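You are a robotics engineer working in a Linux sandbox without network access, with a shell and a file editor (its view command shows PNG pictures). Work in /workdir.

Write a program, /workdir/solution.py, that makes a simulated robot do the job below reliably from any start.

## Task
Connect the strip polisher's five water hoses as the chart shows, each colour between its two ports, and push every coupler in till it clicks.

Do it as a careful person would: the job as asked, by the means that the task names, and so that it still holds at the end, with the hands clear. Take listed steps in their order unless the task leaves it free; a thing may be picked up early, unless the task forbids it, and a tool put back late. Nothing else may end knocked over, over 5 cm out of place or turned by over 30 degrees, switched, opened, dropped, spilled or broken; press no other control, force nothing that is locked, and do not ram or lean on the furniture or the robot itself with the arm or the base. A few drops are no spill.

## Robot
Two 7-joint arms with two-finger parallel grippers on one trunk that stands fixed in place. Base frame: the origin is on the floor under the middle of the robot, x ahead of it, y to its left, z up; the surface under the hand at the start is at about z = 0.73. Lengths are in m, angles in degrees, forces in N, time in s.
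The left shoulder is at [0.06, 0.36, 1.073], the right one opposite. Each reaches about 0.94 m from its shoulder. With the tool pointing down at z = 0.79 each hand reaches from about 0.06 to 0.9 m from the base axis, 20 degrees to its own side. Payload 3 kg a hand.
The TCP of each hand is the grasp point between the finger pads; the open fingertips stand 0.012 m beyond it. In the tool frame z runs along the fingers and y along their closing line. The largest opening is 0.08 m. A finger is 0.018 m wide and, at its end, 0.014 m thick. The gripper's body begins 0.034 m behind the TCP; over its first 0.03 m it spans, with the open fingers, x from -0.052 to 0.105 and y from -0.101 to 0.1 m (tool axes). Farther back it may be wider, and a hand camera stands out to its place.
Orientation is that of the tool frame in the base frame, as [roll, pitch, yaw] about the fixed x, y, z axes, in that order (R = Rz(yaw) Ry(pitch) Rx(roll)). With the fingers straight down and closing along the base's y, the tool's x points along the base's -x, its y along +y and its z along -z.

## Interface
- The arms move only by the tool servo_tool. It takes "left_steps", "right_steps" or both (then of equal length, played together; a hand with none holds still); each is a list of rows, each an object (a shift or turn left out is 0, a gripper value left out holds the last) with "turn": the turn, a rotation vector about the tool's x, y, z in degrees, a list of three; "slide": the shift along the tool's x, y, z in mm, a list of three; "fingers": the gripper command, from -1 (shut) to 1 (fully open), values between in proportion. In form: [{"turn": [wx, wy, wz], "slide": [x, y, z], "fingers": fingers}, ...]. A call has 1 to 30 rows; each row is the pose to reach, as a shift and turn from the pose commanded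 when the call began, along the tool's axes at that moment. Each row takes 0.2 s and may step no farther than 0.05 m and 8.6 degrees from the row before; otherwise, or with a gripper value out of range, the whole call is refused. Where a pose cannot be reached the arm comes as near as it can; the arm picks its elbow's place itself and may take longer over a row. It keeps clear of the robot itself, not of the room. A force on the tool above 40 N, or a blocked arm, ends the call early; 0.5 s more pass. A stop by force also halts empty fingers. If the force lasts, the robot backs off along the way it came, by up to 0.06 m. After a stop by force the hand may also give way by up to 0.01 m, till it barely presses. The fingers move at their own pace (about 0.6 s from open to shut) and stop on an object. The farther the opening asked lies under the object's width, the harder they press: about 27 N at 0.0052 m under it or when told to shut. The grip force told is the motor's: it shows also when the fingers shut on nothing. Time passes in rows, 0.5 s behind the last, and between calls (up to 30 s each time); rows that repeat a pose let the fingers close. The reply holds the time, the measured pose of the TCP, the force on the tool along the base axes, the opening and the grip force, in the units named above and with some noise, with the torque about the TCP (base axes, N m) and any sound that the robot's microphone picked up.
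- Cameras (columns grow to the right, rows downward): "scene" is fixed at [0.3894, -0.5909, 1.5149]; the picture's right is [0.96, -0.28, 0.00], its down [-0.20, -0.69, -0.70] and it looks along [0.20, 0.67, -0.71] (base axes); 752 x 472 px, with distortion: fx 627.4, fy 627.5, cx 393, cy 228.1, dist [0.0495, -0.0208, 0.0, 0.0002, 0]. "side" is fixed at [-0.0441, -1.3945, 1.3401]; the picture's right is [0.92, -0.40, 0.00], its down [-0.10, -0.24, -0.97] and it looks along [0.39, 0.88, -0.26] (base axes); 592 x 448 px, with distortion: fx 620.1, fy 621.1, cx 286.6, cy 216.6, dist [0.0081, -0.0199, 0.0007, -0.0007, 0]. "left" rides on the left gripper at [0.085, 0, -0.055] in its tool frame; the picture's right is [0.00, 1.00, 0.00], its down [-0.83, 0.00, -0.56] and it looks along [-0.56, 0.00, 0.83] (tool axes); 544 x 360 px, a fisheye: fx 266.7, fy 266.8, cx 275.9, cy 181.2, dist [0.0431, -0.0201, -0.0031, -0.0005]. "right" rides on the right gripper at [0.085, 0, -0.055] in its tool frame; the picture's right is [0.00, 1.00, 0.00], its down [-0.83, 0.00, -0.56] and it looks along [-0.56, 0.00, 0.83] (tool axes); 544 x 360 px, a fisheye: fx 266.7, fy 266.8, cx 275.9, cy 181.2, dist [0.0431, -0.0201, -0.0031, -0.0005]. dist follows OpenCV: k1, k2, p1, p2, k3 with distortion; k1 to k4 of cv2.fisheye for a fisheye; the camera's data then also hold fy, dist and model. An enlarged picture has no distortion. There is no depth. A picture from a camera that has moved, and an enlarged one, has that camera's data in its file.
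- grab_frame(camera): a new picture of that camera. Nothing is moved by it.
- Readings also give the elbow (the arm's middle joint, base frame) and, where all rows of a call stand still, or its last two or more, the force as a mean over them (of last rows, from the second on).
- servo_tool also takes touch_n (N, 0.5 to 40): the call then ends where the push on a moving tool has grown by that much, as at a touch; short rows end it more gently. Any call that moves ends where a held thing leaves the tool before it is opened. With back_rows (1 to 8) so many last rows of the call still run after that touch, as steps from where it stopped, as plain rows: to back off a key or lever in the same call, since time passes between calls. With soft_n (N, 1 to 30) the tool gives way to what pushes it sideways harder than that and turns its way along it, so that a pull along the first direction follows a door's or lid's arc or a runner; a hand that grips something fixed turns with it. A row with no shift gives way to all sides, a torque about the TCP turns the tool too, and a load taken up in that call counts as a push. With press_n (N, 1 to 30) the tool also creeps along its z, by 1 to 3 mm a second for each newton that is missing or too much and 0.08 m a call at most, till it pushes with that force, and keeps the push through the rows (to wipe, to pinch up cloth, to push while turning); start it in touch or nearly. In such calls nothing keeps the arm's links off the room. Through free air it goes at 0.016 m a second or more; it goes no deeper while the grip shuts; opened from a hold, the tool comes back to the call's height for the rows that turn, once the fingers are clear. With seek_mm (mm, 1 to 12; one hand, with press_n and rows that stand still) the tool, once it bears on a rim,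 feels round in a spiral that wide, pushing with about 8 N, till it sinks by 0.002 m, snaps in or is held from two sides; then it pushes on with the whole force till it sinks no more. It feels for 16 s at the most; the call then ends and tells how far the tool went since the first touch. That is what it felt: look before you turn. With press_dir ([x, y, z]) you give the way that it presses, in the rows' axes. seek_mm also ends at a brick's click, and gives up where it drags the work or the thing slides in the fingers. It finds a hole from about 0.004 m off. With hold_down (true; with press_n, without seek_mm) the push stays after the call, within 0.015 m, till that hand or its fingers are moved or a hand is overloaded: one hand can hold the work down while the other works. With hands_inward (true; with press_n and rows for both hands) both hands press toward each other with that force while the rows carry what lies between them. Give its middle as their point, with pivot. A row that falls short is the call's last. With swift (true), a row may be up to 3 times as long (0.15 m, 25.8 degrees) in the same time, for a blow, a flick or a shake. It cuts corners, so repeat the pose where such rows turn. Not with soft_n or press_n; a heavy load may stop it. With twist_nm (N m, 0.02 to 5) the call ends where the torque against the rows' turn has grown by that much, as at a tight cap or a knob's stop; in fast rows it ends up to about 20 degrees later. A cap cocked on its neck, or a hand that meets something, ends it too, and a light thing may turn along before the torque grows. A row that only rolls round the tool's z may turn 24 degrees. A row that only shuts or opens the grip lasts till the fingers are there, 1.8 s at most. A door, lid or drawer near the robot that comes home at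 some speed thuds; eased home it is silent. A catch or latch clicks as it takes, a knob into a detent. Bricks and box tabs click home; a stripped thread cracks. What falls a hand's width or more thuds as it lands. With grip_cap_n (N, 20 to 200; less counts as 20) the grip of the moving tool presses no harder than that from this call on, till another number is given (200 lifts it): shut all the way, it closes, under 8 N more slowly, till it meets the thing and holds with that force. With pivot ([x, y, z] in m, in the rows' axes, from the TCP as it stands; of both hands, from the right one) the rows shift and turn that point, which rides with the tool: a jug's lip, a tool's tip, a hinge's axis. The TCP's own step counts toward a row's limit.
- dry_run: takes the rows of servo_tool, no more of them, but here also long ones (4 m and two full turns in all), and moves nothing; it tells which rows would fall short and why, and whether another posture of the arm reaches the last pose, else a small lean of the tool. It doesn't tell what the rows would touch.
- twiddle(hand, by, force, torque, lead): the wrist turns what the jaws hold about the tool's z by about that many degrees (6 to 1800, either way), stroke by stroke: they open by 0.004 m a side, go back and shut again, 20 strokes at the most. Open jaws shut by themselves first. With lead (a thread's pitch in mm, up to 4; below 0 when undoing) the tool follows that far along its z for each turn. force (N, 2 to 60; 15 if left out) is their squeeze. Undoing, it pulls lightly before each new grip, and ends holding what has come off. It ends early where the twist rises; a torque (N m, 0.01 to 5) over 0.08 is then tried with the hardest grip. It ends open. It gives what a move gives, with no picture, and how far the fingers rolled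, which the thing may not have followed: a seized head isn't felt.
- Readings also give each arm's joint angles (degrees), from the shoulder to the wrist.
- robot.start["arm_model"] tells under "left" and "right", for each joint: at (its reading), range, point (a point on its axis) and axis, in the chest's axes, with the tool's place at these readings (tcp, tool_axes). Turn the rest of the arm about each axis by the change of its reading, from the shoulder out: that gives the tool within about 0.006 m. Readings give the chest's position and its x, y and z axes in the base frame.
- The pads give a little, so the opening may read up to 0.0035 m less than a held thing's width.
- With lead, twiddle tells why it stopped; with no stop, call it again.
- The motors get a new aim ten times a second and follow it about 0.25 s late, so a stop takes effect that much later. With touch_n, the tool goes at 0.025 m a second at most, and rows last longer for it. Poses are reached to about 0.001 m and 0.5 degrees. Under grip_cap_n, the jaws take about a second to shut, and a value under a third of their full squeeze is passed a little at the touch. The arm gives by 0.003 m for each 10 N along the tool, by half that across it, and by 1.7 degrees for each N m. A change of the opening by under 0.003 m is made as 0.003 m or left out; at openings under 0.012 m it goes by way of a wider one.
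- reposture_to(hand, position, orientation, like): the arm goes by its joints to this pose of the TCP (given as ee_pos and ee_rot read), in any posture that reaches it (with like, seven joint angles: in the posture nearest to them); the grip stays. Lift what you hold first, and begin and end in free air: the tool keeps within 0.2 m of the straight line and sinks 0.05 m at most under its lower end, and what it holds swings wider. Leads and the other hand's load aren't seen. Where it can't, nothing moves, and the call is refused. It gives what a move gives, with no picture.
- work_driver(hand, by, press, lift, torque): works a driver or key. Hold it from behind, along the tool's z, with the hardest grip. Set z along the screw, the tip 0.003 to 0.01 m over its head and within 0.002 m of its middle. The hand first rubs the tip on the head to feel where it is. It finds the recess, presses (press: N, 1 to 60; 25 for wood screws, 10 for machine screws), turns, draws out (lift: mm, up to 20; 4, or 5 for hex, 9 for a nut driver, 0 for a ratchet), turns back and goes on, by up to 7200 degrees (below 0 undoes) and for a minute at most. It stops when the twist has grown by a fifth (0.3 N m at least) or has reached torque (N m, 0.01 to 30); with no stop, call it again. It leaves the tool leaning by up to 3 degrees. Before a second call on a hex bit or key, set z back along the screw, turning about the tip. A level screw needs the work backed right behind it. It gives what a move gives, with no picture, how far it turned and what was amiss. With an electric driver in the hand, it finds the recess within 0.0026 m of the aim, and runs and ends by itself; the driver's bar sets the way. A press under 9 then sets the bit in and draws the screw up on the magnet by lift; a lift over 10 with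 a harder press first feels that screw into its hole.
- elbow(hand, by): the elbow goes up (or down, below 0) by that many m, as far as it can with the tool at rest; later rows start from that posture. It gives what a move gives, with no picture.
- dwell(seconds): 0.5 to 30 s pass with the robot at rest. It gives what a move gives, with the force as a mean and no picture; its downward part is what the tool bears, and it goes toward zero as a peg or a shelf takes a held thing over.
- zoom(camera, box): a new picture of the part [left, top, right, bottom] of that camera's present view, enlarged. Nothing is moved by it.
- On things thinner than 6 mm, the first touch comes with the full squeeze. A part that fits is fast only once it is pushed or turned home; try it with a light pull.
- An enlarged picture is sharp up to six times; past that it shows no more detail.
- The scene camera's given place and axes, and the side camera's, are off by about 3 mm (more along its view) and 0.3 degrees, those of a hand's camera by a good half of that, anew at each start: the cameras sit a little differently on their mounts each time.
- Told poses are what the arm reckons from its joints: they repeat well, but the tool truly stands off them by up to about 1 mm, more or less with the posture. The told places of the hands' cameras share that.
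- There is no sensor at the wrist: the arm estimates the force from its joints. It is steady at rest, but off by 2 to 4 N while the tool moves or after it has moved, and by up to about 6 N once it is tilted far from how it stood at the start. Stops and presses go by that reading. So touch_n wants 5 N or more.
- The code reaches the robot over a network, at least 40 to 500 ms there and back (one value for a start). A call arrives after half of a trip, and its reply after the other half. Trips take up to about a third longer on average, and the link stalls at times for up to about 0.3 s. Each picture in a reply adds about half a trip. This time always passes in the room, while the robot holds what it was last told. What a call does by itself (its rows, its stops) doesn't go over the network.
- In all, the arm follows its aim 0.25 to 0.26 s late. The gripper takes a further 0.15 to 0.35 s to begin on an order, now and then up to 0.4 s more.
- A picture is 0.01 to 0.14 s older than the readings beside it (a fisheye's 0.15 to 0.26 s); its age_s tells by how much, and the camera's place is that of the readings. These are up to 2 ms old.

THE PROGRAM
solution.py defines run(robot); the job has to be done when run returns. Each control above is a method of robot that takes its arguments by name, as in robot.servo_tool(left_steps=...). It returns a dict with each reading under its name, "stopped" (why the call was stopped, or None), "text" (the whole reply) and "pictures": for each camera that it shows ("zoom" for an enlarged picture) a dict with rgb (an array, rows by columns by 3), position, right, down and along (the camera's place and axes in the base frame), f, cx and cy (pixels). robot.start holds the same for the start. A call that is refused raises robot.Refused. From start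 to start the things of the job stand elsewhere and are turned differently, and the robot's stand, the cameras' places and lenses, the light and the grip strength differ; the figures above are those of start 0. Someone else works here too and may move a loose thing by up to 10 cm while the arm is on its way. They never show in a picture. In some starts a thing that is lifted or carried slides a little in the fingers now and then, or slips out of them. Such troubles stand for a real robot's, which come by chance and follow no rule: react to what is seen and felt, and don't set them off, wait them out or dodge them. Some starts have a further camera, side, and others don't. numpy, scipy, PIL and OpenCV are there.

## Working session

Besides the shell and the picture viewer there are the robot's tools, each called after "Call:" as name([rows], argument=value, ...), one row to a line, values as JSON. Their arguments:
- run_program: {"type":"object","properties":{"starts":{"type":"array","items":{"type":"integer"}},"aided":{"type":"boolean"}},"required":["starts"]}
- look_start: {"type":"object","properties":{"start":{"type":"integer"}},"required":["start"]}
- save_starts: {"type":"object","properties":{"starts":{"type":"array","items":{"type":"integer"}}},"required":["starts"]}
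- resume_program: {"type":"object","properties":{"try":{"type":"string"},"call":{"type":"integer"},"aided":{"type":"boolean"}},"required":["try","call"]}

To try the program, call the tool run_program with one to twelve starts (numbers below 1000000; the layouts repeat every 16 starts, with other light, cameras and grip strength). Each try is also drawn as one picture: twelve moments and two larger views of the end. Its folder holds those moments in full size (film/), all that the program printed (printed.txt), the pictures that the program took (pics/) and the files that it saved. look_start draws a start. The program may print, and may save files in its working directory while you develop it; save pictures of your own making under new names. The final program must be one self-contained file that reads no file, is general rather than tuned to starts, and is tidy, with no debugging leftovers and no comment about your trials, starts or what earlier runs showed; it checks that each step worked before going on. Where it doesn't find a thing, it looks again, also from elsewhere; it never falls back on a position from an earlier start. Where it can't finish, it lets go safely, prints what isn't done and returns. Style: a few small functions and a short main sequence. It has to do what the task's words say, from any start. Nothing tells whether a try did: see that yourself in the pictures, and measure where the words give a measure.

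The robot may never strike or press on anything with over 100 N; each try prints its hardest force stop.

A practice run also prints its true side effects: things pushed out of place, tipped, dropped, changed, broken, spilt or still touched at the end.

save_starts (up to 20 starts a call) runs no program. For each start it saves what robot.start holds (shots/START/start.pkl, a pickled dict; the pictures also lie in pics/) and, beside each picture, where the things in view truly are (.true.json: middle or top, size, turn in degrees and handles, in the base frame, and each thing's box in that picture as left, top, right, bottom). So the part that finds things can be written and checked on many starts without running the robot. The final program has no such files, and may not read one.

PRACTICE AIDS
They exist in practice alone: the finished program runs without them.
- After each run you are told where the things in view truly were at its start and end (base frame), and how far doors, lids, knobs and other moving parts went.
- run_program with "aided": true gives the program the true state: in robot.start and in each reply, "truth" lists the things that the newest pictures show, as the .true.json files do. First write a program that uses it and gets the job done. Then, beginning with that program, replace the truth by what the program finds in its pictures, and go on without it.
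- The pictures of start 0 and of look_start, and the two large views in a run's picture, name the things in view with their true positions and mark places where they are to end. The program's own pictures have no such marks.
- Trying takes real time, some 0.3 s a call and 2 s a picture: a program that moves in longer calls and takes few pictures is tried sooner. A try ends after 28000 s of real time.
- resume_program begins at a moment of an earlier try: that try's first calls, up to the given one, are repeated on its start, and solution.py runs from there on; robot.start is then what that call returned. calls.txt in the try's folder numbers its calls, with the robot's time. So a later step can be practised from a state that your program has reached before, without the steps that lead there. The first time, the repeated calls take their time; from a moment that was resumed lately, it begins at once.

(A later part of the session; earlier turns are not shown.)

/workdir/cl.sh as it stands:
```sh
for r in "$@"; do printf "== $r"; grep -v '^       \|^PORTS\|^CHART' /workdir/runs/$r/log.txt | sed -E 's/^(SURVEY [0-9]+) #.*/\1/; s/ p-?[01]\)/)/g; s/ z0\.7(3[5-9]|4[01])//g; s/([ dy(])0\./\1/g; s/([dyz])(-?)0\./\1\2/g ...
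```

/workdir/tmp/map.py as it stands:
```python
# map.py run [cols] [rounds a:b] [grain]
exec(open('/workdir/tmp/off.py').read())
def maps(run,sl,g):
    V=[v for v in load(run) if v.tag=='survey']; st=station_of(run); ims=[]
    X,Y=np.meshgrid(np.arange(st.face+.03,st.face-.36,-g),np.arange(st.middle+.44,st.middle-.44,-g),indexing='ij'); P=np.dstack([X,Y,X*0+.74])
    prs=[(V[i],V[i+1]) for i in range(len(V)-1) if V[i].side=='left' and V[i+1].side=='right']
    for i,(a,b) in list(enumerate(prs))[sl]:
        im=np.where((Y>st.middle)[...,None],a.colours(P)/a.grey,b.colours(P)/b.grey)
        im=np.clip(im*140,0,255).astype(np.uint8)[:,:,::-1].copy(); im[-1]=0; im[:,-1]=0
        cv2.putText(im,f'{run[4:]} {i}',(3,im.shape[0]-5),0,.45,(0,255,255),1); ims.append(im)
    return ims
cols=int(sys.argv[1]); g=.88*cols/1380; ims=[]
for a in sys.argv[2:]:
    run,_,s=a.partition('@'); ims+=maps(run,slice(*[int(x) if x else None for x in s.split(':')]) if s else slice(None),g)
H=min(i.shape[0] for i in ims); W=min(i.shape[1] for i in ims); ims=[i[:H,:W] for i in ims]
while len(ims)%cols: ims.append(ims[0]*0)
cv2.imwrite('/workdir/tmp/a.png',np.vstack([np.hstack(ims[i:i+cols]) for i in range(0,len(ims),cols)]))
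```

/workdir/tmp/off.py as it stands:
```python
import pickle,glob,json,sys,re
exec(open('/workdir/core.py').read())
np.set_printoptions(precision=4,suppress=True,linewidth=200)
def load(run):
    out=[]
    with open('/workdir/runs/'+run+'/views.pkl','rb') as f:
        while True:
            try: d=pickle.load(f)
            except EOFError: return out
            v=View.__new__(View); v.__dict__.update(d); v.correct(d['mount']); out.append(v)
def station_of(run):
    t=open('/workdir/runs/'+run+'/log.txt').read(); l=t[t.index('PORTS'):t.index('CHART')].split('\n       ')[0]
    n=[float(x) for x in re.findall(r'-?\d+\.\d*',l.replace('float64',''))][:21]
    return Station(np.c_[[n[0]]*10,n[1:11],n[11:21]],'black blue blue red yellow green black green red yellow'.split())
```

Call:
run_program(starts=[48,51,54,55,58,60,62,63])

```text
start 48: the program ran to its end; ended at 973 s after 443 calls; force stops 0; side effects: none; picture: runs/024_start48/film.png
truly, at the start (base frame, m): blue hose middle [0.618, 0.231, 0.734]; blue coupler middle [0.613, 0.388, 0.738], turned -5.0 degrees; blue coupler middle [0.623, 0.074, 0.738], turned -4.0 degrees; yellow hose middle [0.587, 0.096, 0.735]; yellow coupler middle [0.574, 0.368, 0.738], turned 7.0 degrees; yellow coupler middle [0.577, -0.176, 0.738], turned 19.0 degrees; red hose middle [0.587, 0.036, 0.734]; red coupler middle [0.554, 0.286, 0.738], turned 0.0 degrees; red coupler middle [0.627, -0.213, 0.738], turned 6.0 degrees; black hose middle [0.509, 0.159, 0.734]; black coupler middle [0.539, 0.44, 0.738], turned -7.0 degrees; black coupler middle [0.479, -0.123, 0.738], turned -8.0 degrees; green hose middle [0.428, 0.065, 0.734]; green coupler middle [0.42, 0.247, 0.738], turned -2.0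 degrees; green coupler middle [0.438, -0.117, 0.738], turned -3.0 degrees
truly, at the end (base frame, m): blue hose middle [0.582, 0.342, 0.774]; blue coupler middle [0.666, 0.386, 0.782], turned -24.0 degrees; blue coupler middle [0.666, 0.296, 0.782], turned -75.0 degrees; yellow hose middle [0.563, 0.022, 0.759]; yellow coupler middle [0.666, 0.208, 0.782], turned -76.0 degrees; yellow coupler middle [0.666, -0.165, 0.782], turned -129.0 degrees; red hose middle [0.567, 0.086, 0.756]; red coupler middle [0.666, 0.252, 0.782], turned -66.0 degrees; red coupler middle [0.666, -0.08, 0.782], turned -179.0 degrees; black hose middle [0.556, 0.259, 0.761]; black coupler middle [0.666, 0.454, 0.782], turned -95.0 degrees; black coupler middle [0.666, 0.068, 0.772], turned 43.0 degrees; green hose middle [0.575, 0.083, 0.766]; green coupler middle [0.666, 0.164, 0.782], turned -90.0 degrees; green coupler middle [0.666, 0.005, 0.782], turned -108.0 degrees; slotted rail middle [0.433, 0.72, 0.742], turned -89.0 degrees
END 972.7 10

start 51: the program ran to its end; ended at 1043 s after 468 calls; force stops 2, the hardest at 40 N; side effects: none; picture: runs/024_start51/film.png
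truly, at the start (base frame, m): blue hose middle [0.632, 0.234, 0.734]; blue coupler middle [0.617, 0.391, 0.738], turned -2.0 degrees; blue coupler middle [0.646, 0.077, 0.738], turned -1.0 degrees; yellow hose middle [0.575, 0.2, 0.734]; yellow coupler middle [0.568, 0.473, 0.738], turned -5.0 degrees; yellow coupler middle [0.58, -0.072, 0.738], turned -5.0 degrees; red hose middle [0.526, 0.23, 0.734]; red coupler middle [0.528, 0.482, 0.738], turned -4.0 degrees; red coupler middle [0.522, -0.023, 0.738], turned -3.0 degrees; black hose middle [0.463, 0.281, 0.734]; black coupler middle [0.45, 0.563, 0.738], turned -3.0 degrees; black coupler middle [0.475, -0.002, 0.738], turned -2.0 degrees; green hose middle [0.444, 0.11, 0.734]; green coupler middle [0.423, 0.291, 0.738], turned 2.0 degrees; green coupler middle [0.468, -0.071, 0.738], turned 1.0 degrees
truly, at the end (base frame, m): blue hose middle [0.581, 0.442, 0.776]; blue coupler middle [0.666, 0.487, 0.782], turned -91.0 degrees; blue coupler middle [0.666, 0.396, 0.782], turned -89.0 degrees; yellow hose middle [0.565, 0.122, 0.754]; yellow coupler middle [0.666, 0.308, 0.782], turned -15.0 degrees; yellow coupler middle [0.666, -0.065, 0.782], turned 114.0 degrees; red hose middle [0.565, 0.186, 0.76]; red coupler middle [0.666, 0.352, 0.782], turned -43.0 degrees; red coupler middle [0.666, 0.021, 0.782], turned -164.0 degrees; black hose middle [0.556, 0.358, 0.76]; black coupler middle [0.666, 0.554, 0.782], turned -107.0 degrees; black coupler middle [0.666, 0.169, 0.772], turned 115.0 degrees; green hose middle [0.575, 0.184, 0.766]; green coupler middle [0.666, 0.264, 0.782], turned -91.0 degrees; green coupler middle [0.666, 0.105, 0.782], turned -128.0 degrees; slotted rail middle [0.433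, 0.82, 0.742], turned -89.0 degrees
END 1042.7 10

start 54: the program ran to its end; ended at 971 s after 465 calls; force stops 0; side effects: none; picture: runs/024_start54/film.png
truly, at the start (base frame, m): blue hose middle [0.622, 0.192, 0.734]; blue coupler middle [0.619, 0.349, 0.738], turned -6.0 degrees; blue coupler middle [0.624, 0.034, 0.738], turned -5.0 degrees; yellow hose middle [0.595, 0.143, 0.734]; yellow coupler middle [0.572, 0.414, 0.738], turned -2.0 degrees; yellow coupler middle [0.616, -0.129, 0.738], turned -1.0 degrees; red hose middle [0.536, 0.137, 0.734]; red coupler middle [0.528, 0.39, 0.738], turned -1.0 degrees; red coupler middle [0.542, -0.115, 0.738], turned 0.0 degrees; black hose middle [0.491, 0.15, 0.734]; black coupler middle [0.476, 0.432, 0.738], turned -3.0 degrees; black coupler middle [0.505, -0.133, 0.738], turned -2.0 degrees; green hose middle [0.433, 0.156, 0.734]; green coupler middle [0.444, 0.338, 0.738], turned -8.0 degrees; green coupler middle [0.425, -0.026, 0.738], turned -9.0 degrees
truly, at the end (base frame, m): blue hose middle [0.58, 0.34, 0.777]; blue coupler middle [0.666, 0.387, 0.782], turned -91.0 degrees; blue coupler middle [0.665, 0.296, 0.781], turned -89.0 degrees; yellow hose middle [0.564, 0.023, 0.755]; yellow coupler middle [0.666, 0.208, 0.782], turned -71.0 degrees; yellow coupler middle [0.666, -0.164, 0.782], turned 119.0 degrees; red hose middle [0.566, 0.085, 0.761]; red coupler middle [0.666, 0.252, 0.782], turned -95.0 degrees; red coupler middle [0.666, -0.08, 0.782], turned 126.0 degrees; black hose middle [0.557, 0.259, 0.76]; black coupler middle [0.666, 0.454, 0.782], turned -87.0 degrees; black coupler middle [0.666, 0.069, 0.772], turned 62.0 degrees; green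 hose middle [0.575, 0.083, 0.766]; green coupler middle [0.666, 0.164, 0.782], turned 78.0 degrees; green coupler middle [0.666, 0.005, 0.782], turned -101.0 degrees; slotted rail middle [0.433, 0.72, 0.742], turned -89.0 degrees
END 970.9 10

start 55: the program ran to its end; ended at 1391 s after 594 calls; force stops 1, the hardest at 46 N; side effects: none; picture: runs/024_start55/film.png
truly, at the start (base frame, m): blue hose middle [0.749, 0.24, 0.734]; blue coupler middle [0.753, 0.397, 0.738], turned -8.0 degrees; blue coupler middle [0.744, 0.082, 0.738], turned -8.0 degrees; yellow hose middle [0.711, 0.162, 0.734]; yellow coupler middle [0.713, 0.435, 0.738], turned -7.0 degrees; yellow coupler middle [0.706, -0.11, 0.738], turned -7.0 degrees; red hose middle [0.644, 0.056, 0.734]; red coupler middle [0.637, 0.309, 0.738], turned 3.0 degrees; red coupler middle [0.648, -0.197, 0.738], turned 6.0 degrees; black hose middle [0.596, 0.065, 0.735]; black coupler middle [0.595, 0.347, 0.738], turned 1.0 degrees; black coupler middle [0.61, -0.218, 0.738], turned 12.0 degrees; green hose middle [0.582, 0.208, 0.735]; green coupler middle [0.546, 0.387, 0.738], turned 17.0 degrees; green coupler middle [0.588, 0.027, 0.739], turned -109.0 degrees
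truly, at the end (base frame, m): blue hose middle [0.682, 0.342, 0.775]; blue coupler middle [0.766, 0.387, 0.782], turned -72.0 degrees; blue coupler middle [0.766, 0.296, 0.782], turned 2.0 degrees; yellow hose middle [0.665, 0.022, 0.753]; yellow coupler middle [0.766, 0.208, 0.782], turned -20.0 degrees; yellow coupler middle [0.766, -0.164, 0.782], turned -146.0 degrees; red hose middle [0.666, 0.086, 0.758]; red coupler middle [0.766, 0.252, 0.782], turned -79.0 degrees; red coupler middle [0.766, -0.079, 0.782], turned -141.0 degrees; black hose middle [0.656, 0.254, 0.765]; black coupler middle [0.766, 0.454, 0.781], turned 90.0 degrees; black coupler middle [0.766, 0.068, 0.772], turned 90.0 degrees; green hose middle [0.673, 0.084, 0.771]; green coupler middle [0.766, 0.164, 0.782], turned -82.0 degrees; green coupler middle [0.766, 0.006, 0.782], turned -126.0 degrees; slotted rail middle [0.533, 0.72, 0.742], turned -89.0 degrees
END 1391.4 10

start 58: the program ran to its end; ended at 928 s after 443 calls; force stops 0; side effects: none; picture: runs/024_start58/film.png
truly, at the start (base frame, m): blue hose middle [0.684, 0.322, 0.734]; blue coupler middle [0.668, 0.479, 0.738], turned -1.0 degrees; blue coupler middle [0.699, 0.165, 0.738], turned -1.0 degrees; yellow hose middle [0.643, 0.164, 0.734]; yellow coupler middle [0.618, 0.436, 0.738], turned -2.0 degrees; yellow coupler middle [0.664, -0.107, 0.738], turned -1.0 degrees; red hose middle [0.586, 0.215, 0.734]; red coupler middle [0.577, 0.468, 0.738], turned -1.0 degrees; red coupler middle [0.592, -0.037, 0.738], turned 0.0 degrees; black hose middle [0.515, 0.116, 0.734]; black coupler middle [0.544, 0.397, 0.738], turned -7.0 degrees; black coupler middle [0.482, -0.165,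 0.738], turned -6.0 degrees; green hose middle [0.49, 0.184, 0.734]; green coupler middle [0.509, 0.365, 0.738], turned -6.0 degrees; green coupler middle [0.469, 0.003, 0.738], turned -9.0 degrees
truly, at the end (base frame, m): blue hose middle [0.632, 0.393, 0.775]; blue coupler middle [0.716, 0.436, 0.782], turned 67.0 degrees; blue coupler middle [0.716, 0.346, 0.782], turned -92.0 degrees; yellow hose middle [0.614, 0.071, 0.754]; yellow coupler middle [0.716, 0.258, 0.782], turned -90.0 degrees; yellow coupler middle [0.716, -0.115, 0.782], turned -122.0 degrees; red hose middle [0.616, 0.135, 0.761]; red coupler middle [0.716, 0.302, 0.782], turned -70.0 degrees; red coupler middle [0.716, -0.03, 0.782], turned -129.0 degrees; black hose middle [0.607, 0.31, 0.76]; black coupler middle [0.716, 0.504, 0.782], turned 1.0 degrees; black coupler middle [0.716, 0.118, 0.772], turned -70.0 degrees; green hose middle [0.625, 0.133, 0.766]; green coupler middle [0.716, 0.214, 0.782], turned -81.0 degrees; green coupler middle [0.716, 0.055, 0.782], turned -112.0 degrees; slotted rail middle [0.483, 0.77, 0.742], turned -89.0 degrees
END 927.8 10

start 60: the program ran to its end; ended at 1025 s after 487 calls; force stops 0; side effects: none; picture: runs/024_start60/film.png
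truly, at the start (base frame, m): blue hose middle [0.684, 0.259, 0.734]; blue coupler middle [0.67, 0.416, 0.738], turned -2.0 degrees; blue coupler middle [0.697, 0.102, 0.738], turned -1.0 degrees; yellow hose middle [0.643, 0.16, 0.734]; yellow coupler middle [0.63, 0.432, 0.738], turned 2.0 degrees; yellow coupler middle [0.64, -0.112, 0.738], turned -3.0 degrees; red hose middle [0.587, 0.079, 0.734]; red coupler middle [0.594, 0.332, 0.738], turned -3.0 degrees; red coupler middle [0.578, -0.173, 0.738], turned -3.0 degrees; black hose middle [0.615, 0.228, 0.735]; black coupler middle [0.582, 0.507, 0.738], turned 3.0 degrees; black coupler middle [0.694, -0.037, 0.739], turned -60.0 degrees; green hose middle [0.486, 0.167, 0.734]; green coupler middle [0.475, 0.349, 0.738], turned -1.0 degrees; green coupler middle [0.5, -0.015, 0.738], turned -2.0 degrees
truly, at the end (base frame, m): blue hose middle [0.631, 0.392, 0.775]; blue coupler middle [0.716, 0.436, 0.782], turned -90.0 degrees; blue coupler middle [0.716, 0.346, 0.782], turned -90.0 degrees; yellow hose middle [0.615, 0.072, 0.753]; yellow coupler middle [0.716, 0.258, 0.782], turned 56.0 degrees; yellow coupler middle [0.716, -0.114, 0.782], turned -146.0 degrees; red hose middle [0.616, 0.136, 0.761]; red coupler middle [0.716, 0.302, 0.782], turned 8.0 degrees; red coupler middle [0.716, -0.029, 0.782], turned 174.0 degrees; black hose middle [0.609, 0.312, 0.757]; black coupler middle [0.716, 0.504, 0.782], turned -99.0 degrees; black coupler middle [0.716, 0.119, 0.772], turned -92.0 degrees; green hose middle [0.624, 0.134, 0.771]; green coupler middle [0.716, 0.214, 0.782], turned 59.0 degrees; green coupler middle [0.716, 0.055, 0.782], turned 149.0 degrees; slotted rail middle [0.483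, 0.77, 0.742], turned -89.0 degrees
END 1024.8 10

start 62: the program ran to its end; ended at 930 s after 418 calls; force stops 0; side effects: none; picture: runs/024_start62/film.png
truly, at the start (base frame, m): blue hose middle [0.674, 0.266, 0.734]; blue coupler middle [0.673, 0.424, 0.738], turned -6.0 degrees; blue coupler middle [0.675, 0.109, 0.738], turned -6.0 degrees; yellow hose middle [0.627, 0.071, 0.734]; yellow coupler middle [0.616, 0.343, 0.738], turned -5.0 degrees; yellow coupler middle [0.635, -0.201, 0.738], turned -4.0 degrees; red hose middle [0.579, 0.142, 0.734]; red coupler middle [0.572, 0.394, 0.738], turned -2.0 degrees; red coupler middle [0.583, -0.11, 0.738], turned -1.0 degrees; black hose middle [0.545, 0.203, 0.734]; black coupler middle [0.551, 0.485, 0.738], turned -7.0 degrees; black coupler middle [0.539, -0.08, 0.738], turned -6.0 degrees; green hose middle [0.491, 0.095, 0.734]; green coupler middle [0.509, 0.277, 0.738], turned -10.0 degrees; green coupler middle [0.477, -0.087, 0.738], turned -11.0 degrees
truly, at the end (base frame, m): blue hose middle [0.632, 0.343, 0.774]; blue coupler middle [0.716, 0.387, 0.782], turned 52.0 degrees; blue coupler middle [0.716, 0.296, 0.782], turned -146.0 degrees; yellow hose middle [0.615, 0.022, 0.754]; yellow coupler middle [0.716, 0.208, 0.782], turned -86.0 degrees; yellow coupler middle [0.716, -0.164, 0.782], turned -166.0 degrees; red hose middle [0.616, 0.085, 0.761]; red coupler middle [0.716, 0.252, 0.782], turned -88.0 degrees; red coupler middle [0.716, -0.08, 0.782], turned -116.0 degrees; black hose middle [0.607, 0.259, 0.76]; black coupler middle [0.716, 0.454, 0.782], turned -89.0 degrees; black coupler middle [0.716, 0.069, 0.772], turned -68.0 degrees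; green hose middle [0.625, 0.083, 0.765]; green coupler middle [0.716, 0.164, 0.782], turned -80.0 degrees; green coupler middle [0.716, 0.005, 0.782], turned -145.0 degrees; slotted rail middle [0.483, 0.72, 0.742], turned -89.0 degrees
END 929.6 10

start 63: the program ran to its end; ended at 1757 s after 865 calls; force stops 0; side effects: none; picture: runs/024_start63/film.png
truly, at the start (base frame, m): blue hose middle [0.746, 0.271, 0.734]; blue coupler middle [0.747, 0.428, 0.738], turned -4.0 degrees; blue coupler middle [0.755, 0.114, 0.738], turned 1.0 degrees; yellow hose middle [0.714, 0.164, 0.735]; yellow coupler middle [0.663, 0.431, 0.739], turned -73.0 degrees; yellow coupler middle [0.74, -0.107, 0.738], turned 4.0 degrees; red hose middle [0.674, 0.25, 0.734]; red coupler middle [0.617, 0.496, 0.738], turned 10.0 degrees; red coupler middle [0.698, 0.0, 0.738], turned -1.0 degrees; black hose middle [0.64, 0.258, 0.737]; black coupler middle [0.719, 0.528, 0.738], turned 160.0 degrees; black coupler middle [0.613, -0.017, 0.738], turned 10.0 degrees; green hose middle [0.604, 0.067, 0.736]; green coupler middle [0.608, 0.25, 0.738], turned 159.0 degrees; green coupler middle [0.599, -0.115, 0.738], turned 6.0 degrees
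truly, at the end (base frame, m): blue hose middle [0.683, 0.397, 0.769]; blue coupler middle [0.766, 0.437, 0.781], turned 13.0 degrees; blue coupler middle [0.766, 0.346, 0.782], turned -57.0 degrees; yellow hose middle [0.665, 0.073, 0.755]; yellow coupler middle [0.766, 0.258, 0.782], turned -30.0 degrees; yellow coupler middle [0.766, -0.114, 0.782], turned -145.0 degrees; red hose middle [0.672, 0.149, 0.758]; red coupler middle [0.766, 0.302, 0.782], turned 78.0 degrees; red coupler middle [0.766, -0.029, 0.782], turned 110.0 degrees; black hose middle [0.662, 0.311, 0.756]; black coupler middle [0.766, 0.504, 0.782], turned -68.0 degrees; black coupler middle [0.766, 0.118, 0.772], turned -56.0 degrees; green hose middle [0.676, 0.147, 0.796]; green coupler middle [0.766, 0.214, 0.781], turned 84.0 degrees; green coupler middle [0.763, 0.056, 0.782], turned 90.0 degrees; slotted rail middle [0.533, 0.77, 0.742], turned -89.0 degrees
END 1756.9 10
```

```bash
cd /workdir; sh cl.sh 024_start63 | awk 'NF>1' | cut -c1-170; sh cl.sh 024_start48 024_start51 024_start54 024_start55 024_start58 024_start60 024_start62 | grep -E '==|SNAG|POP|THUD|False|FORCE|HAUL|SHORT|LOST|NONE|CAUGHT| no|fail|REF' | sed 's/SEAT out .*END/END/; s/\[0, 1, 2.*//' | cut -c1-160; python tmp/map.py 4 024_start63@0:40:2
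```

```text
== 024_start63
0 ASIDE blk d164 y-014 h278 E D 52,-12
1 ASIDE yel d040 y-103 h275 r-60 E D 84,-12
2 red d079 y002 h271 r-22 E D 41,-32
3 red d117 y-030 h269 S13 OK2
4 yel d124 y-120 h273 S8 OK1
5 ASIDE red d134 y398 h89 E D 78,-28
6 ASIDE yel d129 y334 h80 E D 15,-32
7 ASIDE blk d068 y503 h75 r-26 E D 48,16
8 blue d031 y427 h89 r-70 E D 105,24
9 blue d134 y450 z745 h95 p2 S5 OK1
10 blue d164 y213 h268 COV57 S no blue d163 y219 h267 COV62 E D -35,-12
11 blue d164 y220 h267 COV60 E D -32,-8
12 blue d165 y221 h267 COV61 E D -33,-24
13 blue d165 y221 h266 COV60 S no blue d165 y220 h268 COV60 E D 75,80
14 yel NONE atd213 y257 h108 s0.76 
15 yel NONE atd214 y259 h108 s0.75 HAUL yel Hd141 y-000 h110 D -27,3
16 yel d232 y318 h109 S15 OK1
17 blue d282 y307 h220 p-3 COV207 E no Dfail -38,36
18 red d271 y347 h131 COV193 S6 OK1
19 blue d124 y213 h279 r-0 COV117 E no Dfail 80,64
20 grn d226 y-119 h259 S7 OK1
21 grn d151 y335 h86 r6 COV38 S12 PUSH ok -14 n1
23 blk d207 y009 h235 p-4 S5 OK3
24 blue d120 y208 z734 h291 p-29 s0.93 r-6 COV136 E no Dfail 84,64
25 blk d107 y602 h90 r6 S10 OK2
26 blue d122 y207 h280 r-3 COV123 E no Dfail 86,68
27 blue d117 y211 h285 s1.04 r0 COV139 E no Dfail 91,72
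28 blue d116 y211 h286 s1.04 r-2 COV151 E SNAG d129 y221 z765 SNAG d134 y223 z785 CAUGHT CAUGHT CAUGHT CAUGHT POP 1511.6 Dfail 92,72 THUD 1513.0 SEAT out [5]
29 grn d166 y281 z742 h71 p10 COV39 E D 70,-68
30 grn d240 y213 z742 h88 p10 S5 OK3
31 blue d234 y258 h242 S8 OK1 SEAT out [] END 1756.9 [0, 1, 2, 3, 4, 5, 6, 7, 8, 9]
== 024_start48
12 HAUL grn Hd269 y036 h170 D -114,130
== 024_start51
7 blue d110 y486 h70 S6 FORCE#217 PUSH ok -16 n4
13 HAUL grn FORCE#345 Hd269 y151 h160 D -112,115
== 024_start54
== 024_start55
1 red d131 y-194 h270 COV229 S no red d131 y-194 h270 COV231 E D -7,-36
16 blk d177 y537 h90 S9 PUSH False -14 0 -19 n10
17 blk d177 y507 h74 S7 FORCE#515 PUSH False -14 8 4 n10 SHORTl SHORTl SHORTl SHORTl SHORTl SHORTl SHORTl SHORTl SHORTl SHORTl
== 024_start58
3 ASIDE blk d184 y394 h82 COV103 E LOST d190 y478 z768 Dfail 0,108
== 024_start60
== 024_start62
```

View /workdir/tmp/a.png

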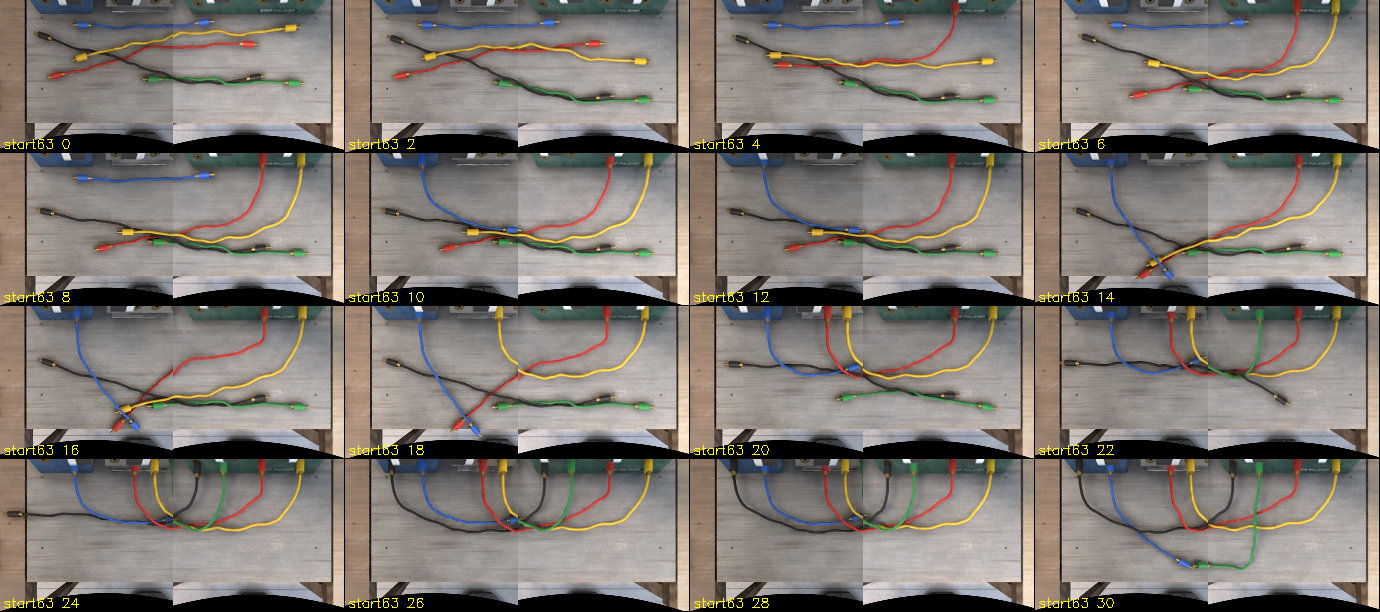

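```bash
cd /workdir && wc -l src/*.py && cat build.sh && cat src/job.py
```

```text
   59 src/couplers.py
  102 src/dbg.py
   32 src/exp1.py
   22 src/exp2.py
   34 src/exp3.py
   19 src/exp4.py
   11 src/exp5.py
  218 src/job.py
  114 src/motion.py
  178 src/plan.py
  112 src/station.py
  133 src/vision.py
 1034 total
cd /workdir; cat src/motion.py src/vision.py src/couplers.py src/station.py src/plan.py src/job.py > core.py
if [ "$1" = final ]; then cp core.py solution.py; else cat core.py src/dbg.py > solution.py; fi
python -c "import solution"


def holds(arm, widths=SLEEVE):
    return widths[0] < arm.opening < widths[1]


def let_go(arm, opening):
    """Opens the fingers and goes up; a hose that has caught on them is given slack, so that it drops off."""
    arm.move(opening=opening, hold=2)
    arm.move(arm.place - arm.turn.apply([0, 0, 0.025]) + 0.03 * UP, touch_n=10)
    for _ in range(4):
        if arm.move([*arm.place[:2], OVERHEAD], opening=0.07, touch_n=10):
            return
        arm.move(arm.place + 0.025 * level(np.degrees(np.arctan2(arm.force[1], arm.force[0]))), touch_n=10)
    arm.move([*arm.place[:2], OVERHEAD], step=0.01)


def take(arm, grip):
    """Lowers the open fingers till they touch, and shuts them; tells whether they hold what was meant."""
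    above = grip.place - 0.05 * grip.inward
    if (arm.move([*above[:2], OVERHEAD], grip.heading, grip.tilt, grip.opening) and arm.move(above, step=0.025)
            and arm.move(grip.place - 0.022 * grip.inward, grip.heading, grip.tilt, step=0.01)):
        arm.move(grip.place + 0.003 * grip.inward, step=0.002, touch_n=6)
        arm.move(arm.place - 0.0007 * grip.inward)
        if (grip.place - arm.place) @ grip.inward < 0.0085 and arm.move(opening=0, hold=3) and holds(arm, grip.widths):
            return True
    let_go(arm, grip.opening)
    return False


def carry(arm, place, heading=None, tilt=None):
    """Moves what is held, and goes back a little where a hose snags; tells whether it got there."""
    start = np.r_[arm.place, arm.heading, arm.tilt]
    if arm.move(place, heading, tilt, touch_n=12):
        return True
    back = start - np.r_[arm.place, arm.heading, arm.tilt]
    back *= 0.025 / max(np.linalg.norm(back[:3]), 0.025)
    arm.move(arm.place + back[:3], arm.heading + back[3], arm.tilt + back[4], step=0.01)
    return False


def set_down(arm, height):
    arm.move([*arm.place[:2], height - 0.002], step=0.003, touch_n=6)
    arm.move(arm.place + 0.001 * UP)
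    let_go(arm, max(arm.opening + 0.013, SIDE_OPENING))


def drag(arm, grip, way, lift, turn=0):
    """Takes hold and moves a little above the bench, or higher if it snags there; tells whether it all went well."""
    if not take(arm, grip):
        return False
    goal = arm.place + way
    for height in (lift, lift + 0.05):
        climb = np.r_[(arm.place + (0.1 + 2 * lift) * (goal - arm.place))[:2], goal[2] + height]
        if arrived := carry(arm, climb) and carry(arm, goal + height * UP, grip.heading + turn):
            break
    held = holds(arm, grip.widths)
    set_down(arm, goal[2])
    return arrived and held


def fetch(arm, station, sheets, k, pose, covered, tries):
    """Moves the coupler for port k to a free spot, by another grip after each that failed."""
    colour, spot = station.colours[k], free_spot(station, sheets, k, pose, tries)
    neck, way = pose[:3] - 0.04 * axis_of(pose), spot - pose[:3]
    hose = best_hose_grip(station, sheets, colour, lambda place: np.linalg.norm(place - neck), 0.1 + 0.05 * tries)
    options = [(end_grip(station, sheets, colour, pose), way, 0.012 if covered else 0.025),
               (hose, hose and (pull_goal(station, colour, hose.place, pose, spot) - hose.place) * [1, 1, 0], 0.012),
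               (side_grip(arm, station, k, pose), way, 0.008)]
    options = [option for option in options if option[0]]
    if options:
        grip, way, lift = options[station.failures[k] % len(options)]
        if not drag(arm, grip, way, lift):
            station.failures[k] += 1
            station.misses.append(grip.place)


def haul(arm, station, k, grip):
    """Pinches a hose whose free end is hidden or hangs over the edge, and swings that end out onto the open bench."""
    side, port = station.side_of(k), station.ports[station.mate(k)]
    away = grip.heading + (180 if level(grip.heading) @ (grip.place - port) < 0 else 0)
    at_edge = station.face - grip.place[0] > DEPTH - 0.06
    radius = (0.82 if at_edge else 0.9) * np.linalg.norm((grip.place - port)[:2])
    out = min(0.19 if at_edge else 0.22, 0.7 * radius)
    goal = np.r_[station.face - out, port[1] + side * np.sqrt(radius ** 2 - out ** 2), grip.place[2]]
    turn = np.clip(wrap(180 - 90 * side - away), -90, 90)
    if not drag(arm, grip, goal - grip.place, 0.14 if at_edge else 0.015, turn):
        station.misses.append(grip.place)


def push_home(arm, aim):
    """Feels the held coupler into the port that lies ahead of the aim and rocks it in; tells whether it clicked."""
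    clicks = arm.heard.count('snap')
    arm.move(aim - [0.018, 0, 0], touch_n=6)
    for seek, pitch in ((8, 5), (12, 8)):
        for turn in (None, [0, -pitch, 0], [0, pitch, 0], [0, 0, 4], [0, 0, -4]):
            if arm.heard.count('snap') == clicks and holds(arm):
                press = {'press_n': 25, 'press_dir': arm.turn.inv().apply([1, 0, 0]).tolist()}
                if turn:
                    arm.rock(turn, [0.026, 0, -0.008], **press)
                else:
                    arm.move(seek_mm=seek, **press)
    arm.move(arm.place + np.clip(arm.force * [0.0003, 0.0001, 0.0001], -0.008, 0.001))
    return arm.heard.count('snap') > clicks


def plug(arm, station, k, grip, spot):
    """Carries a coupler to port k and pushes it home, or else lays it at the spot; tells whether it was lifted."""
    if not take(arm, grip):
        return False
    aim = station.ports[k] + (ABOVE + (grip.place - arm.place) @ grip.inward) * UP
    front, final = np.array([station.face - 0.125, aim[1], CARRY]), 180 - 180 * station.side_of(k)
    sideways = np.clip(grip.heading, final - 50, final + 50)
    lifted = carry(arm, np.r_[(arm.place + 0.1 * (front - arm.place))[:2], CARRY - 0.01])
    if lifted and carry(arm, front, sideways, SIDE_TILT) and carry(arm, front + [0.05, 0, 0], final):
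        if carry(arm, aim - [0.05, 0, 0], final, SIDE_TILT) and holds(arm) and push_home(arm, aim):
            station.plugged.add(k)
        elif holds(arm):
            arm.move([front[0] + 0.05, *arm.place[1:]], step=0.01)
            carry(arm, front, sideways, SIDE_TILT)
    if k in station.plugged or not holds(arm):
        let_go(arm, SIDE_OPENING + 0.002)
    else:
        carry(arm, spot + 0.045 * UP, grip.heading)
        set_down(arm, spot[2] + 0.008)
    return lifted


def work_on(arm, station, sheets, k, pose, tries, due):
    """Plugs a coupler that is due and can be taken by its sides, else frees it; tells whether it was found."""
    pose, covered = inspect(arm, station.colours[k], pose)
    grip = due and pose is not None and (not covered or tries % 3 == 0) and side_grip(arm, station, k, pose)
    if grip:
        if plug(arm, station, k, grip, free_spot(station, sheets, k, pose, tries)):
            return True
        pose, covered = inspect(arm, station.colours[k], pose)
    if pose is not None:
        fetch(arm, station, sheets, k, pose, covered, tries)
    return pose is not None


def arm_for(arms, station, k):
    """A hose's right end is for the right arm, whose wrist turns that way, unless the port is too far for it."""
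    reaches = arms[1].spare_reach(station.ports[k] - [0.015, 0, 0], 0, SIDE_TILT) > 0
    return arms[1] if station.side_of(k) < 0 and reaches else arms[0]


def take_turn(arms, station, arm, task, *details):
    """Parks the other arm, lets this one do the task and brings it back to its lookout."""
    park(arms[arm is arms[0]])
    outcome = task(arm, station, *details)
    arm.move([station.face - 0.17, arm.place[1], OVERHEAD + 0.02])
    arm.straighten(lookout(arm, station), 15)
    return outcome


def recover(arms, station, sheets, k):
    """Goes after a coupler that can't be seen, by its hose, as far from the plugged end as it can be pinched."""
    port = station.ports[station.mate(k)]
    grip = best_hose_grip(station, sheets, station.colours[k], lambda place: -np.linalg.norm(place - port))
    if grip:
        take_turn(arms, station, arm_near(arms, grip.place), haul, k, grip)


def next_step(arms, station, turn, tries):
    """Looks over the bench and does one thing toward the next port: clears its way, frees its coupler or plugs it."""
    sheets, loose = survey(arms, station, turn)
    due = [k for k in ORDER if k not in station.plugged and (k in loose or station.mate(k) in station.plugged)]
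    if not due:
        return
    k = min(due, key=lambda k: ORDER.index(k) + 1.5 * max(tries[k] - 3, 0))
    in_way = [j for j, pose in loose.items() if station.colours[j] != station.colours[k] and tries[k, j] < 3
              and ORDER.index(j) > ORDER.index(k) and station.shade(k, pose[:3]) > 0]
    if in_way and k in loose:
        j = min(in_way, key=lambda j: loose[j][0])
        take_turn(arms, station, arm_near(arms, loose[j]), work_on, sheets, j, loose[j], tries[k, j], False)
        tries[k, j] += 1
        return
    tries[k] += 1
    if k in loose:
        pose, plugger = loose[k], arm_for(arms, station, k)
        arm = plugger if plugger.spare_reach(pose[:3], pose[3], SIDE_TILT) > 0 else arm_near(arms, pose)
        if take_turn(arms, station, arm, work_on, sheets, k, pose, tries[k] - 1, arm is plugger):
            return
    tries[k, 'unseen'] += 1
    if tries[k, 'unseen'] % 2 == 0 and station.mate(k) in station.plugged:
        recover(arms, station, sheets, k)


def connect(arms, station):
    """Works till all couplers are seen to sit home, and looks at them again whenever one is heard to pop out."""
    tries, pops = Counter(), 0
    for turn in range(ROUNDS):
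        next_step(arms, station, turn, tries)
        heard = sum(arm.heard.count('pop') for arm in arms)
        if not station.unplugged() or heard > pops:
            station.plugged, pops = seated(arms, station), heard
        if not station.unplugged():
            return


def run(robot):
    arms = [Arm(robot, 'left'), Arm(robot, 'right')]
    station = find_station(arms)
    if station is None:
        print('Not done: the ports or the chart could not be made out, so no hose is connected.')
        return
    try:
        connect(arms, station)
    except robot.Refused as refusal:
        print('Stopped, because the robot refused a move:', refusal)
        for arm in arms:
            if arm.place[2] < OVERHEAD - 0.01:
                let_go(arm, SIDE_OPENING)
    for arm in arms:
        park(arm)
    for k in station.unplugged():
        print(f'Not done: the {station.colours[k]} hose is not plugged into port {k + 1}, counted from the left.')
```

```bash
cd /workdir && cat src/plan.py
```

```text
def lookout(arm, station):
    return np.array([station.face - 0.135, station.middle + 0.19 * arm.out, BENCH + 0.25])


def arm_near(arms, place):
    return arms[0] if place[1] > 0.05 else arms[1]


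def loose_ends(station, sheets, colour):
    """The poses of a hose's unplugged couplers, each under the port that it is to go to."""
    free, poses = station.free(colour), []
    fits = [fit for sheet in sheets if free for fit in find_couplers(sheet, colour)]
    for pose, score in sorted(fits, key=lambda fit: -fit[1]):
        enough = 0.75 if station.face - pose[0] < DEPTH - 0.005 else 0.95
        if score > enough and all(np.linalg.norm(pose[:3] - other[:3]) > 0.025 for other in poses):
            poses.append(pose)
    poses = poses[:len(free)]
    leftness = [pose[1] + 0.2 * axis_of(pose)[1] for pose in poses]
    divide = np.mean(leftness if len(poses) == 2 else station.ports[station.pair(colour), 1])
    return {free[0] if left > divide else free[-1]: pose for left, pose in zip(leftness, poses)}


def survey(arms, station, turn):
    """Looks over the bench with both hands, each turn from a new place; gives the sheets and the loose couplers."""
    sheets = []
    for arm in arms:
        arm.move(lookout(arm, station) + [0, 0.03 * np.sin(2 * turn), 0], 180, 15, SIDE_OPENING, hold=3)
        middle = station.middle + 0.18 * arm.out
        sheets.append(Sheet(View(arm), [station.face - DEPTH - 0.045, middle - 0.27, RESTING],
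                            [station.face + 0.008, middle + 0.27, RESTING], 0.001))
    return sheets, {k: pose for colour in COLOURS for k, pose in loose_ends(station, sheets, colour).items()}


def cover(sheets, colour, pose):
    """How much of another hose is in the space where the fingers would come down."""
    room = block(np.linspace(-0.025, 0.008, 12), np.linspace(-0.019, 0.019, 14), np.linspace(0.01, 0.05, 11))
    points = (pose[:3] + room @ [level(pose[3]), level(pose[3] + 90), UP])[None]
    return max((np.minimum(*(sheet.sample(sheet.layers[other], points) for sheet in sheets)) > 0.6).sum()
               for other in others(colour))


def inspect(arm, colour, pose):
    """Looks closely from two sides; gives the coupler's pose, or None, and whether another hose covers it."""
    sheets, middle, around = [], np.r_[pose[:2], RESTING], np.array([0.07, 0.07, 0])
    for side in (1, -1):
        arm.hover(middle + 0.045 * side * level(pose[3] % 180 + 90), OVERHEAD - RESTING)
        sheets.append(Sheet(View(arm, [176, 45, 376, 245]), middle - around, middle + around, 0.0005))
    fits = [fit_coupler(sheets, colour, pose + [0, 0, up, flip, 0], [0.004, 0.004, 0.005, 6, 8])
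            for up in (-0.012, 0, 0.015) for flip in (0, 180)]
    pose, score = max(fits, key=lambda fit: fit[1])
    pose[4] *= ramp(abs(pose[2] - RESTING), 0.001, 0.005)
    return (pose if score > 0.9 else None), cover(sheets, colour, pose) > 35


def sits_home(arm, station, k):
    """Looks down on port k, if need be from several sides; tells whether its coupler sits in it."""
    port = station.ports[k]
    poses = np.array([[port[0] - out, *port[1:], 0, 0] for out in np.arange(0.011, 0.019, 0.0005)])
    for aside in (0, 0.04, -0.04):
        arm.hover(port + [-0.01, aside, 0], 0.15)
        sheet = Sheet(View(arm, [176, 45, 376, 245]), port - [0.08, 0.05, 0], port + [0.02, 0.05, 0], 0.0005)
        if likeness(sheet, station.colours[k], poses).max() > 0.5:
            return True
    return False


def seated(arms, station):
    """The plugged ports whose couplers are seen to sit home."""
    home = set()
    for arm, idle in (arms, arms[::-1]):
        park(idle)
        arm.straighten(lookout(arm, station), 15)
        ports = [k for k in sorted(station.plugged) if arm is arm_near(arms, station.ports[k])]
        home |= {k for k in ports if sits_home(arm, station, k)}
        arm.move([station.face - 0.12, arm.place[1], OVERHEAD + 0.05])
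    return home


def clutter(sheets, places, heading, colours, margin):
    """How much of these hoses lies where the fingers come down beside each of the places."""
    points = places[:, None] + margin * FOOTPRINT @ [level(heading), level(heading + 90)]
    layers = [sheet.sample(sheet.layers[colour], points) for sheet in sheets for colour in colours]
    return np.max([*layers, np.zeros(points.shape[:2])], axis=0).mean(-1)


def room_for(station, places, heading):
    return station.clearance(places - BEHIND * level(heading) + 0.008 * UP, heading, SIDE_TILT)


def free_spot(station, sheets, k, pose, tries):
    """The nearest place where the coupler for port k can wait and be taken by its sides, with its hose slack."""
    colour = station.colours[k]
    spots = block(station.face - np.arange(0.08, DEPTH - 0.04, 0.004), pose[1] + np.arange(-0.12, 0.121, 0.004), RESTING)
    way, aloft = spots - pose[:3], [other for other in others(colour) if len(station.anchors(other))]
    cost = np.linalg.norm(way, axis=1) + 0.7 * np.maximum(-way @ level(pose[3]), 0)
    for margin in (0.4, 1.0, 1.4):
        cost += 0.25 * clutter(sheets, spots, pose[3], others(colour), margin)
        cost += 0.25 * clutter(sheets, spots + 0.025 * UP, pose[3], aloft, margin)
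    ahead = [j for j in station.plugged | set(ORDER[:ORDER.index(k)]) if station.colours[j] != colour]
    cost += 0.3 * np.max([ramp(station.shade(j, spots), -0.1, 0.1) for j in ahead] + [0 * cost], axis=0)
    cost += 2.5 * np.maximum(station.side_of(k) * (station.ports[k, 1] - spots[:, 1]), 0)
    limits = [0.022 + 0.005 * min(tries, 4) - room_for(station, spots, pose[3]),
              0.02 + 0.01 * min(tries, 3) - np.linalg.norm(way, axis=1),
              abs(spots[:, 1] - station.middle) - 0.38,
              np.linalg.norm(spots - station.ports[station.mate(k)], axis=1) - station.leash(k, pose[:3])]
    return spots[np.argmin(cost + 10 * np.maximum(limits, 0).sum(0))]


def pull_goal(station, colour, place, pose, spot):
    """Where to take a pinched place of a hose, so that its coupler follows to the spot and isn't shoved at the ports."""
    goals = block(station.face - np.arange(0.08, DEPTH - 0.05, 0.005), place[1] + np.arange(-0.15, 0.15, 0.005), RESTING)
    ahead = pose[:3] - place
    cost = np.linalg.norm(goals - spot + 1.2 * ahead, axis=1) + 0.5 * np.maximum(station.face - 0.2 - goals[:, 0], 0)
    limits = [np.linalg.norm(goals - port, axis=1) - np.linalg.norm(place - port) for port in station.anchors(colour)]
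    limits.append((goals - place) @ ahead * max(ahead[0], 0) / (ahead @ ahead))
    return goals[np.argmin(cost + 10 * np.maximum(limits, 0).sum(0))]


def hose_runs(sheet, station, colour):
    """Gives, heading by heading, the places where a hose runs that way on the bench and may be pinched."""
    layer = sheet.layers[colour]
    places = sheet.points[::2, ::2][layer[::2, ::2] > 0.7]
    good = (station.face - places[:, 0] < DEPTH - 0.02) & (abs(places[:, 1] - station.middle) < 0.36)
    good &= abs(places[:, 1] - sheet.eye[1]) < 0.23
    for shunned, gap in [(port, 0.16) for port in station.anchors(colour)] + [(miss, 0.02) for miss in station.misses]:
        good &= np.linalg.norm(places - shunned, axis=1) > gap
    for heading in range(90, 270, 10) if good.any() else ():
        core, flanks = (sheet.sample(layer, places[good, None] + part @ [level(heading), level(heading + 90)]).mean(1)
                        for part in (HOSE_CORE, HOSE_FLANKS))
        yield heading, places[good][(core > 0.8) & (flanks < 0.1)]


def hose_grips(station, sheets, colour):
    """All pinches of a hose that the hand has room for, square to the hose or askew."""
    for sheet, skew in product(sheets, (0, 20, 40)):
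        for along, places in hose_runs(sheet, station, colour):
            heading, tilt = along + np.clip(180 - along, -skew, skew), -skew / 4
            if len(places):
                crowd = sum(clutter([sheet], places, heading + turn, others(colour), margin)
                            for turn in (0, 180) for margin in (0.45, 0.75 + skew / 100, 1.1 + skew / 100))
                places = places[(crowd < 0.12) & (station.clearance(places + 0.005 * UP, heading, tilt) > 0.004)]
            for place in places:
                yield Grip(np.r_[place[:2], BENCH + 0.0125], heading, tilt, -UP,
                           SIDE_OPENING + 0.0004 * skew, (0.003, 0.01 + 0.0002 * skew))


def best_hose_grip(station, sheets, colour, distance, limit=np.inf):
    """The pinch with the least distance, by a measure of the caller's, or None; pinches askew count as farther."""
    grips = [(distance(grip.place) + 1.5 * (grip.opening - SIDE_OPENING), grip)
             for grip in hose_grips(station, sheets, colour)]
    return min([(limit, None), *grips], key=lambda pair: pair[0])[1]


def end_grip(station, sheets, colour, pose):
    """A pinch of the sleeve's two ends, which needs no room beside it, or None."""
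    skew = wrap(2 * (pose[3] - 90)) / 2
    places = pose[:3] + np.outer((0, 0.004, -0.004), level(pose[3] + 90))
    crowd = sum(clutter(sheets, places, pose[3] + turn, others(colour), margin)
                for turn in (90, 270) for margin in (0.8, 1.2))
    place = places[np.argmin(crowd - [0.1, 0, 0])]
    for slip, tilt in [*product([0], (-10, -20, -27, -32, -37)), *product([10], (-10, -20))]:
        heading = 180 + skew - np.clip(skew, -slip, slip)
        inward = tool_turn(heading, tilt).apply([0, 0, 1])
        if station.clearance(place - 0.017 * inward, heading, tilt) > 0.006:
            return Grip(place - 0.0165 * inward, heading, tilt, inward, 0.036, (0.024, 0.032))
    return None


def side_grip(arm, station, k, pose):
    """A grip across the sleeve, or None; its heading is counted so that the wrist untwists the hose on the way."""
    if room_for(station, pose[:3], pose[3]) < 0.005 or arm.spare_reach(pose[:3], pose[3], SIDE_TILT) < 0:
        return None
    side, axis = station.side_of(k), axis_of(pose)
    heading = 180 - 180 * side + side * ((side * pose[3] + 60) % 360 - 60)
    inward = np.cross(level(heading + 90), axis)
    return Grip(pose[:3] - BEHIND * axis - ABOVE * inward, heading, SIDE_TILT + pose[4], inward, SIDE_OPENING, SLEEVE)
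```

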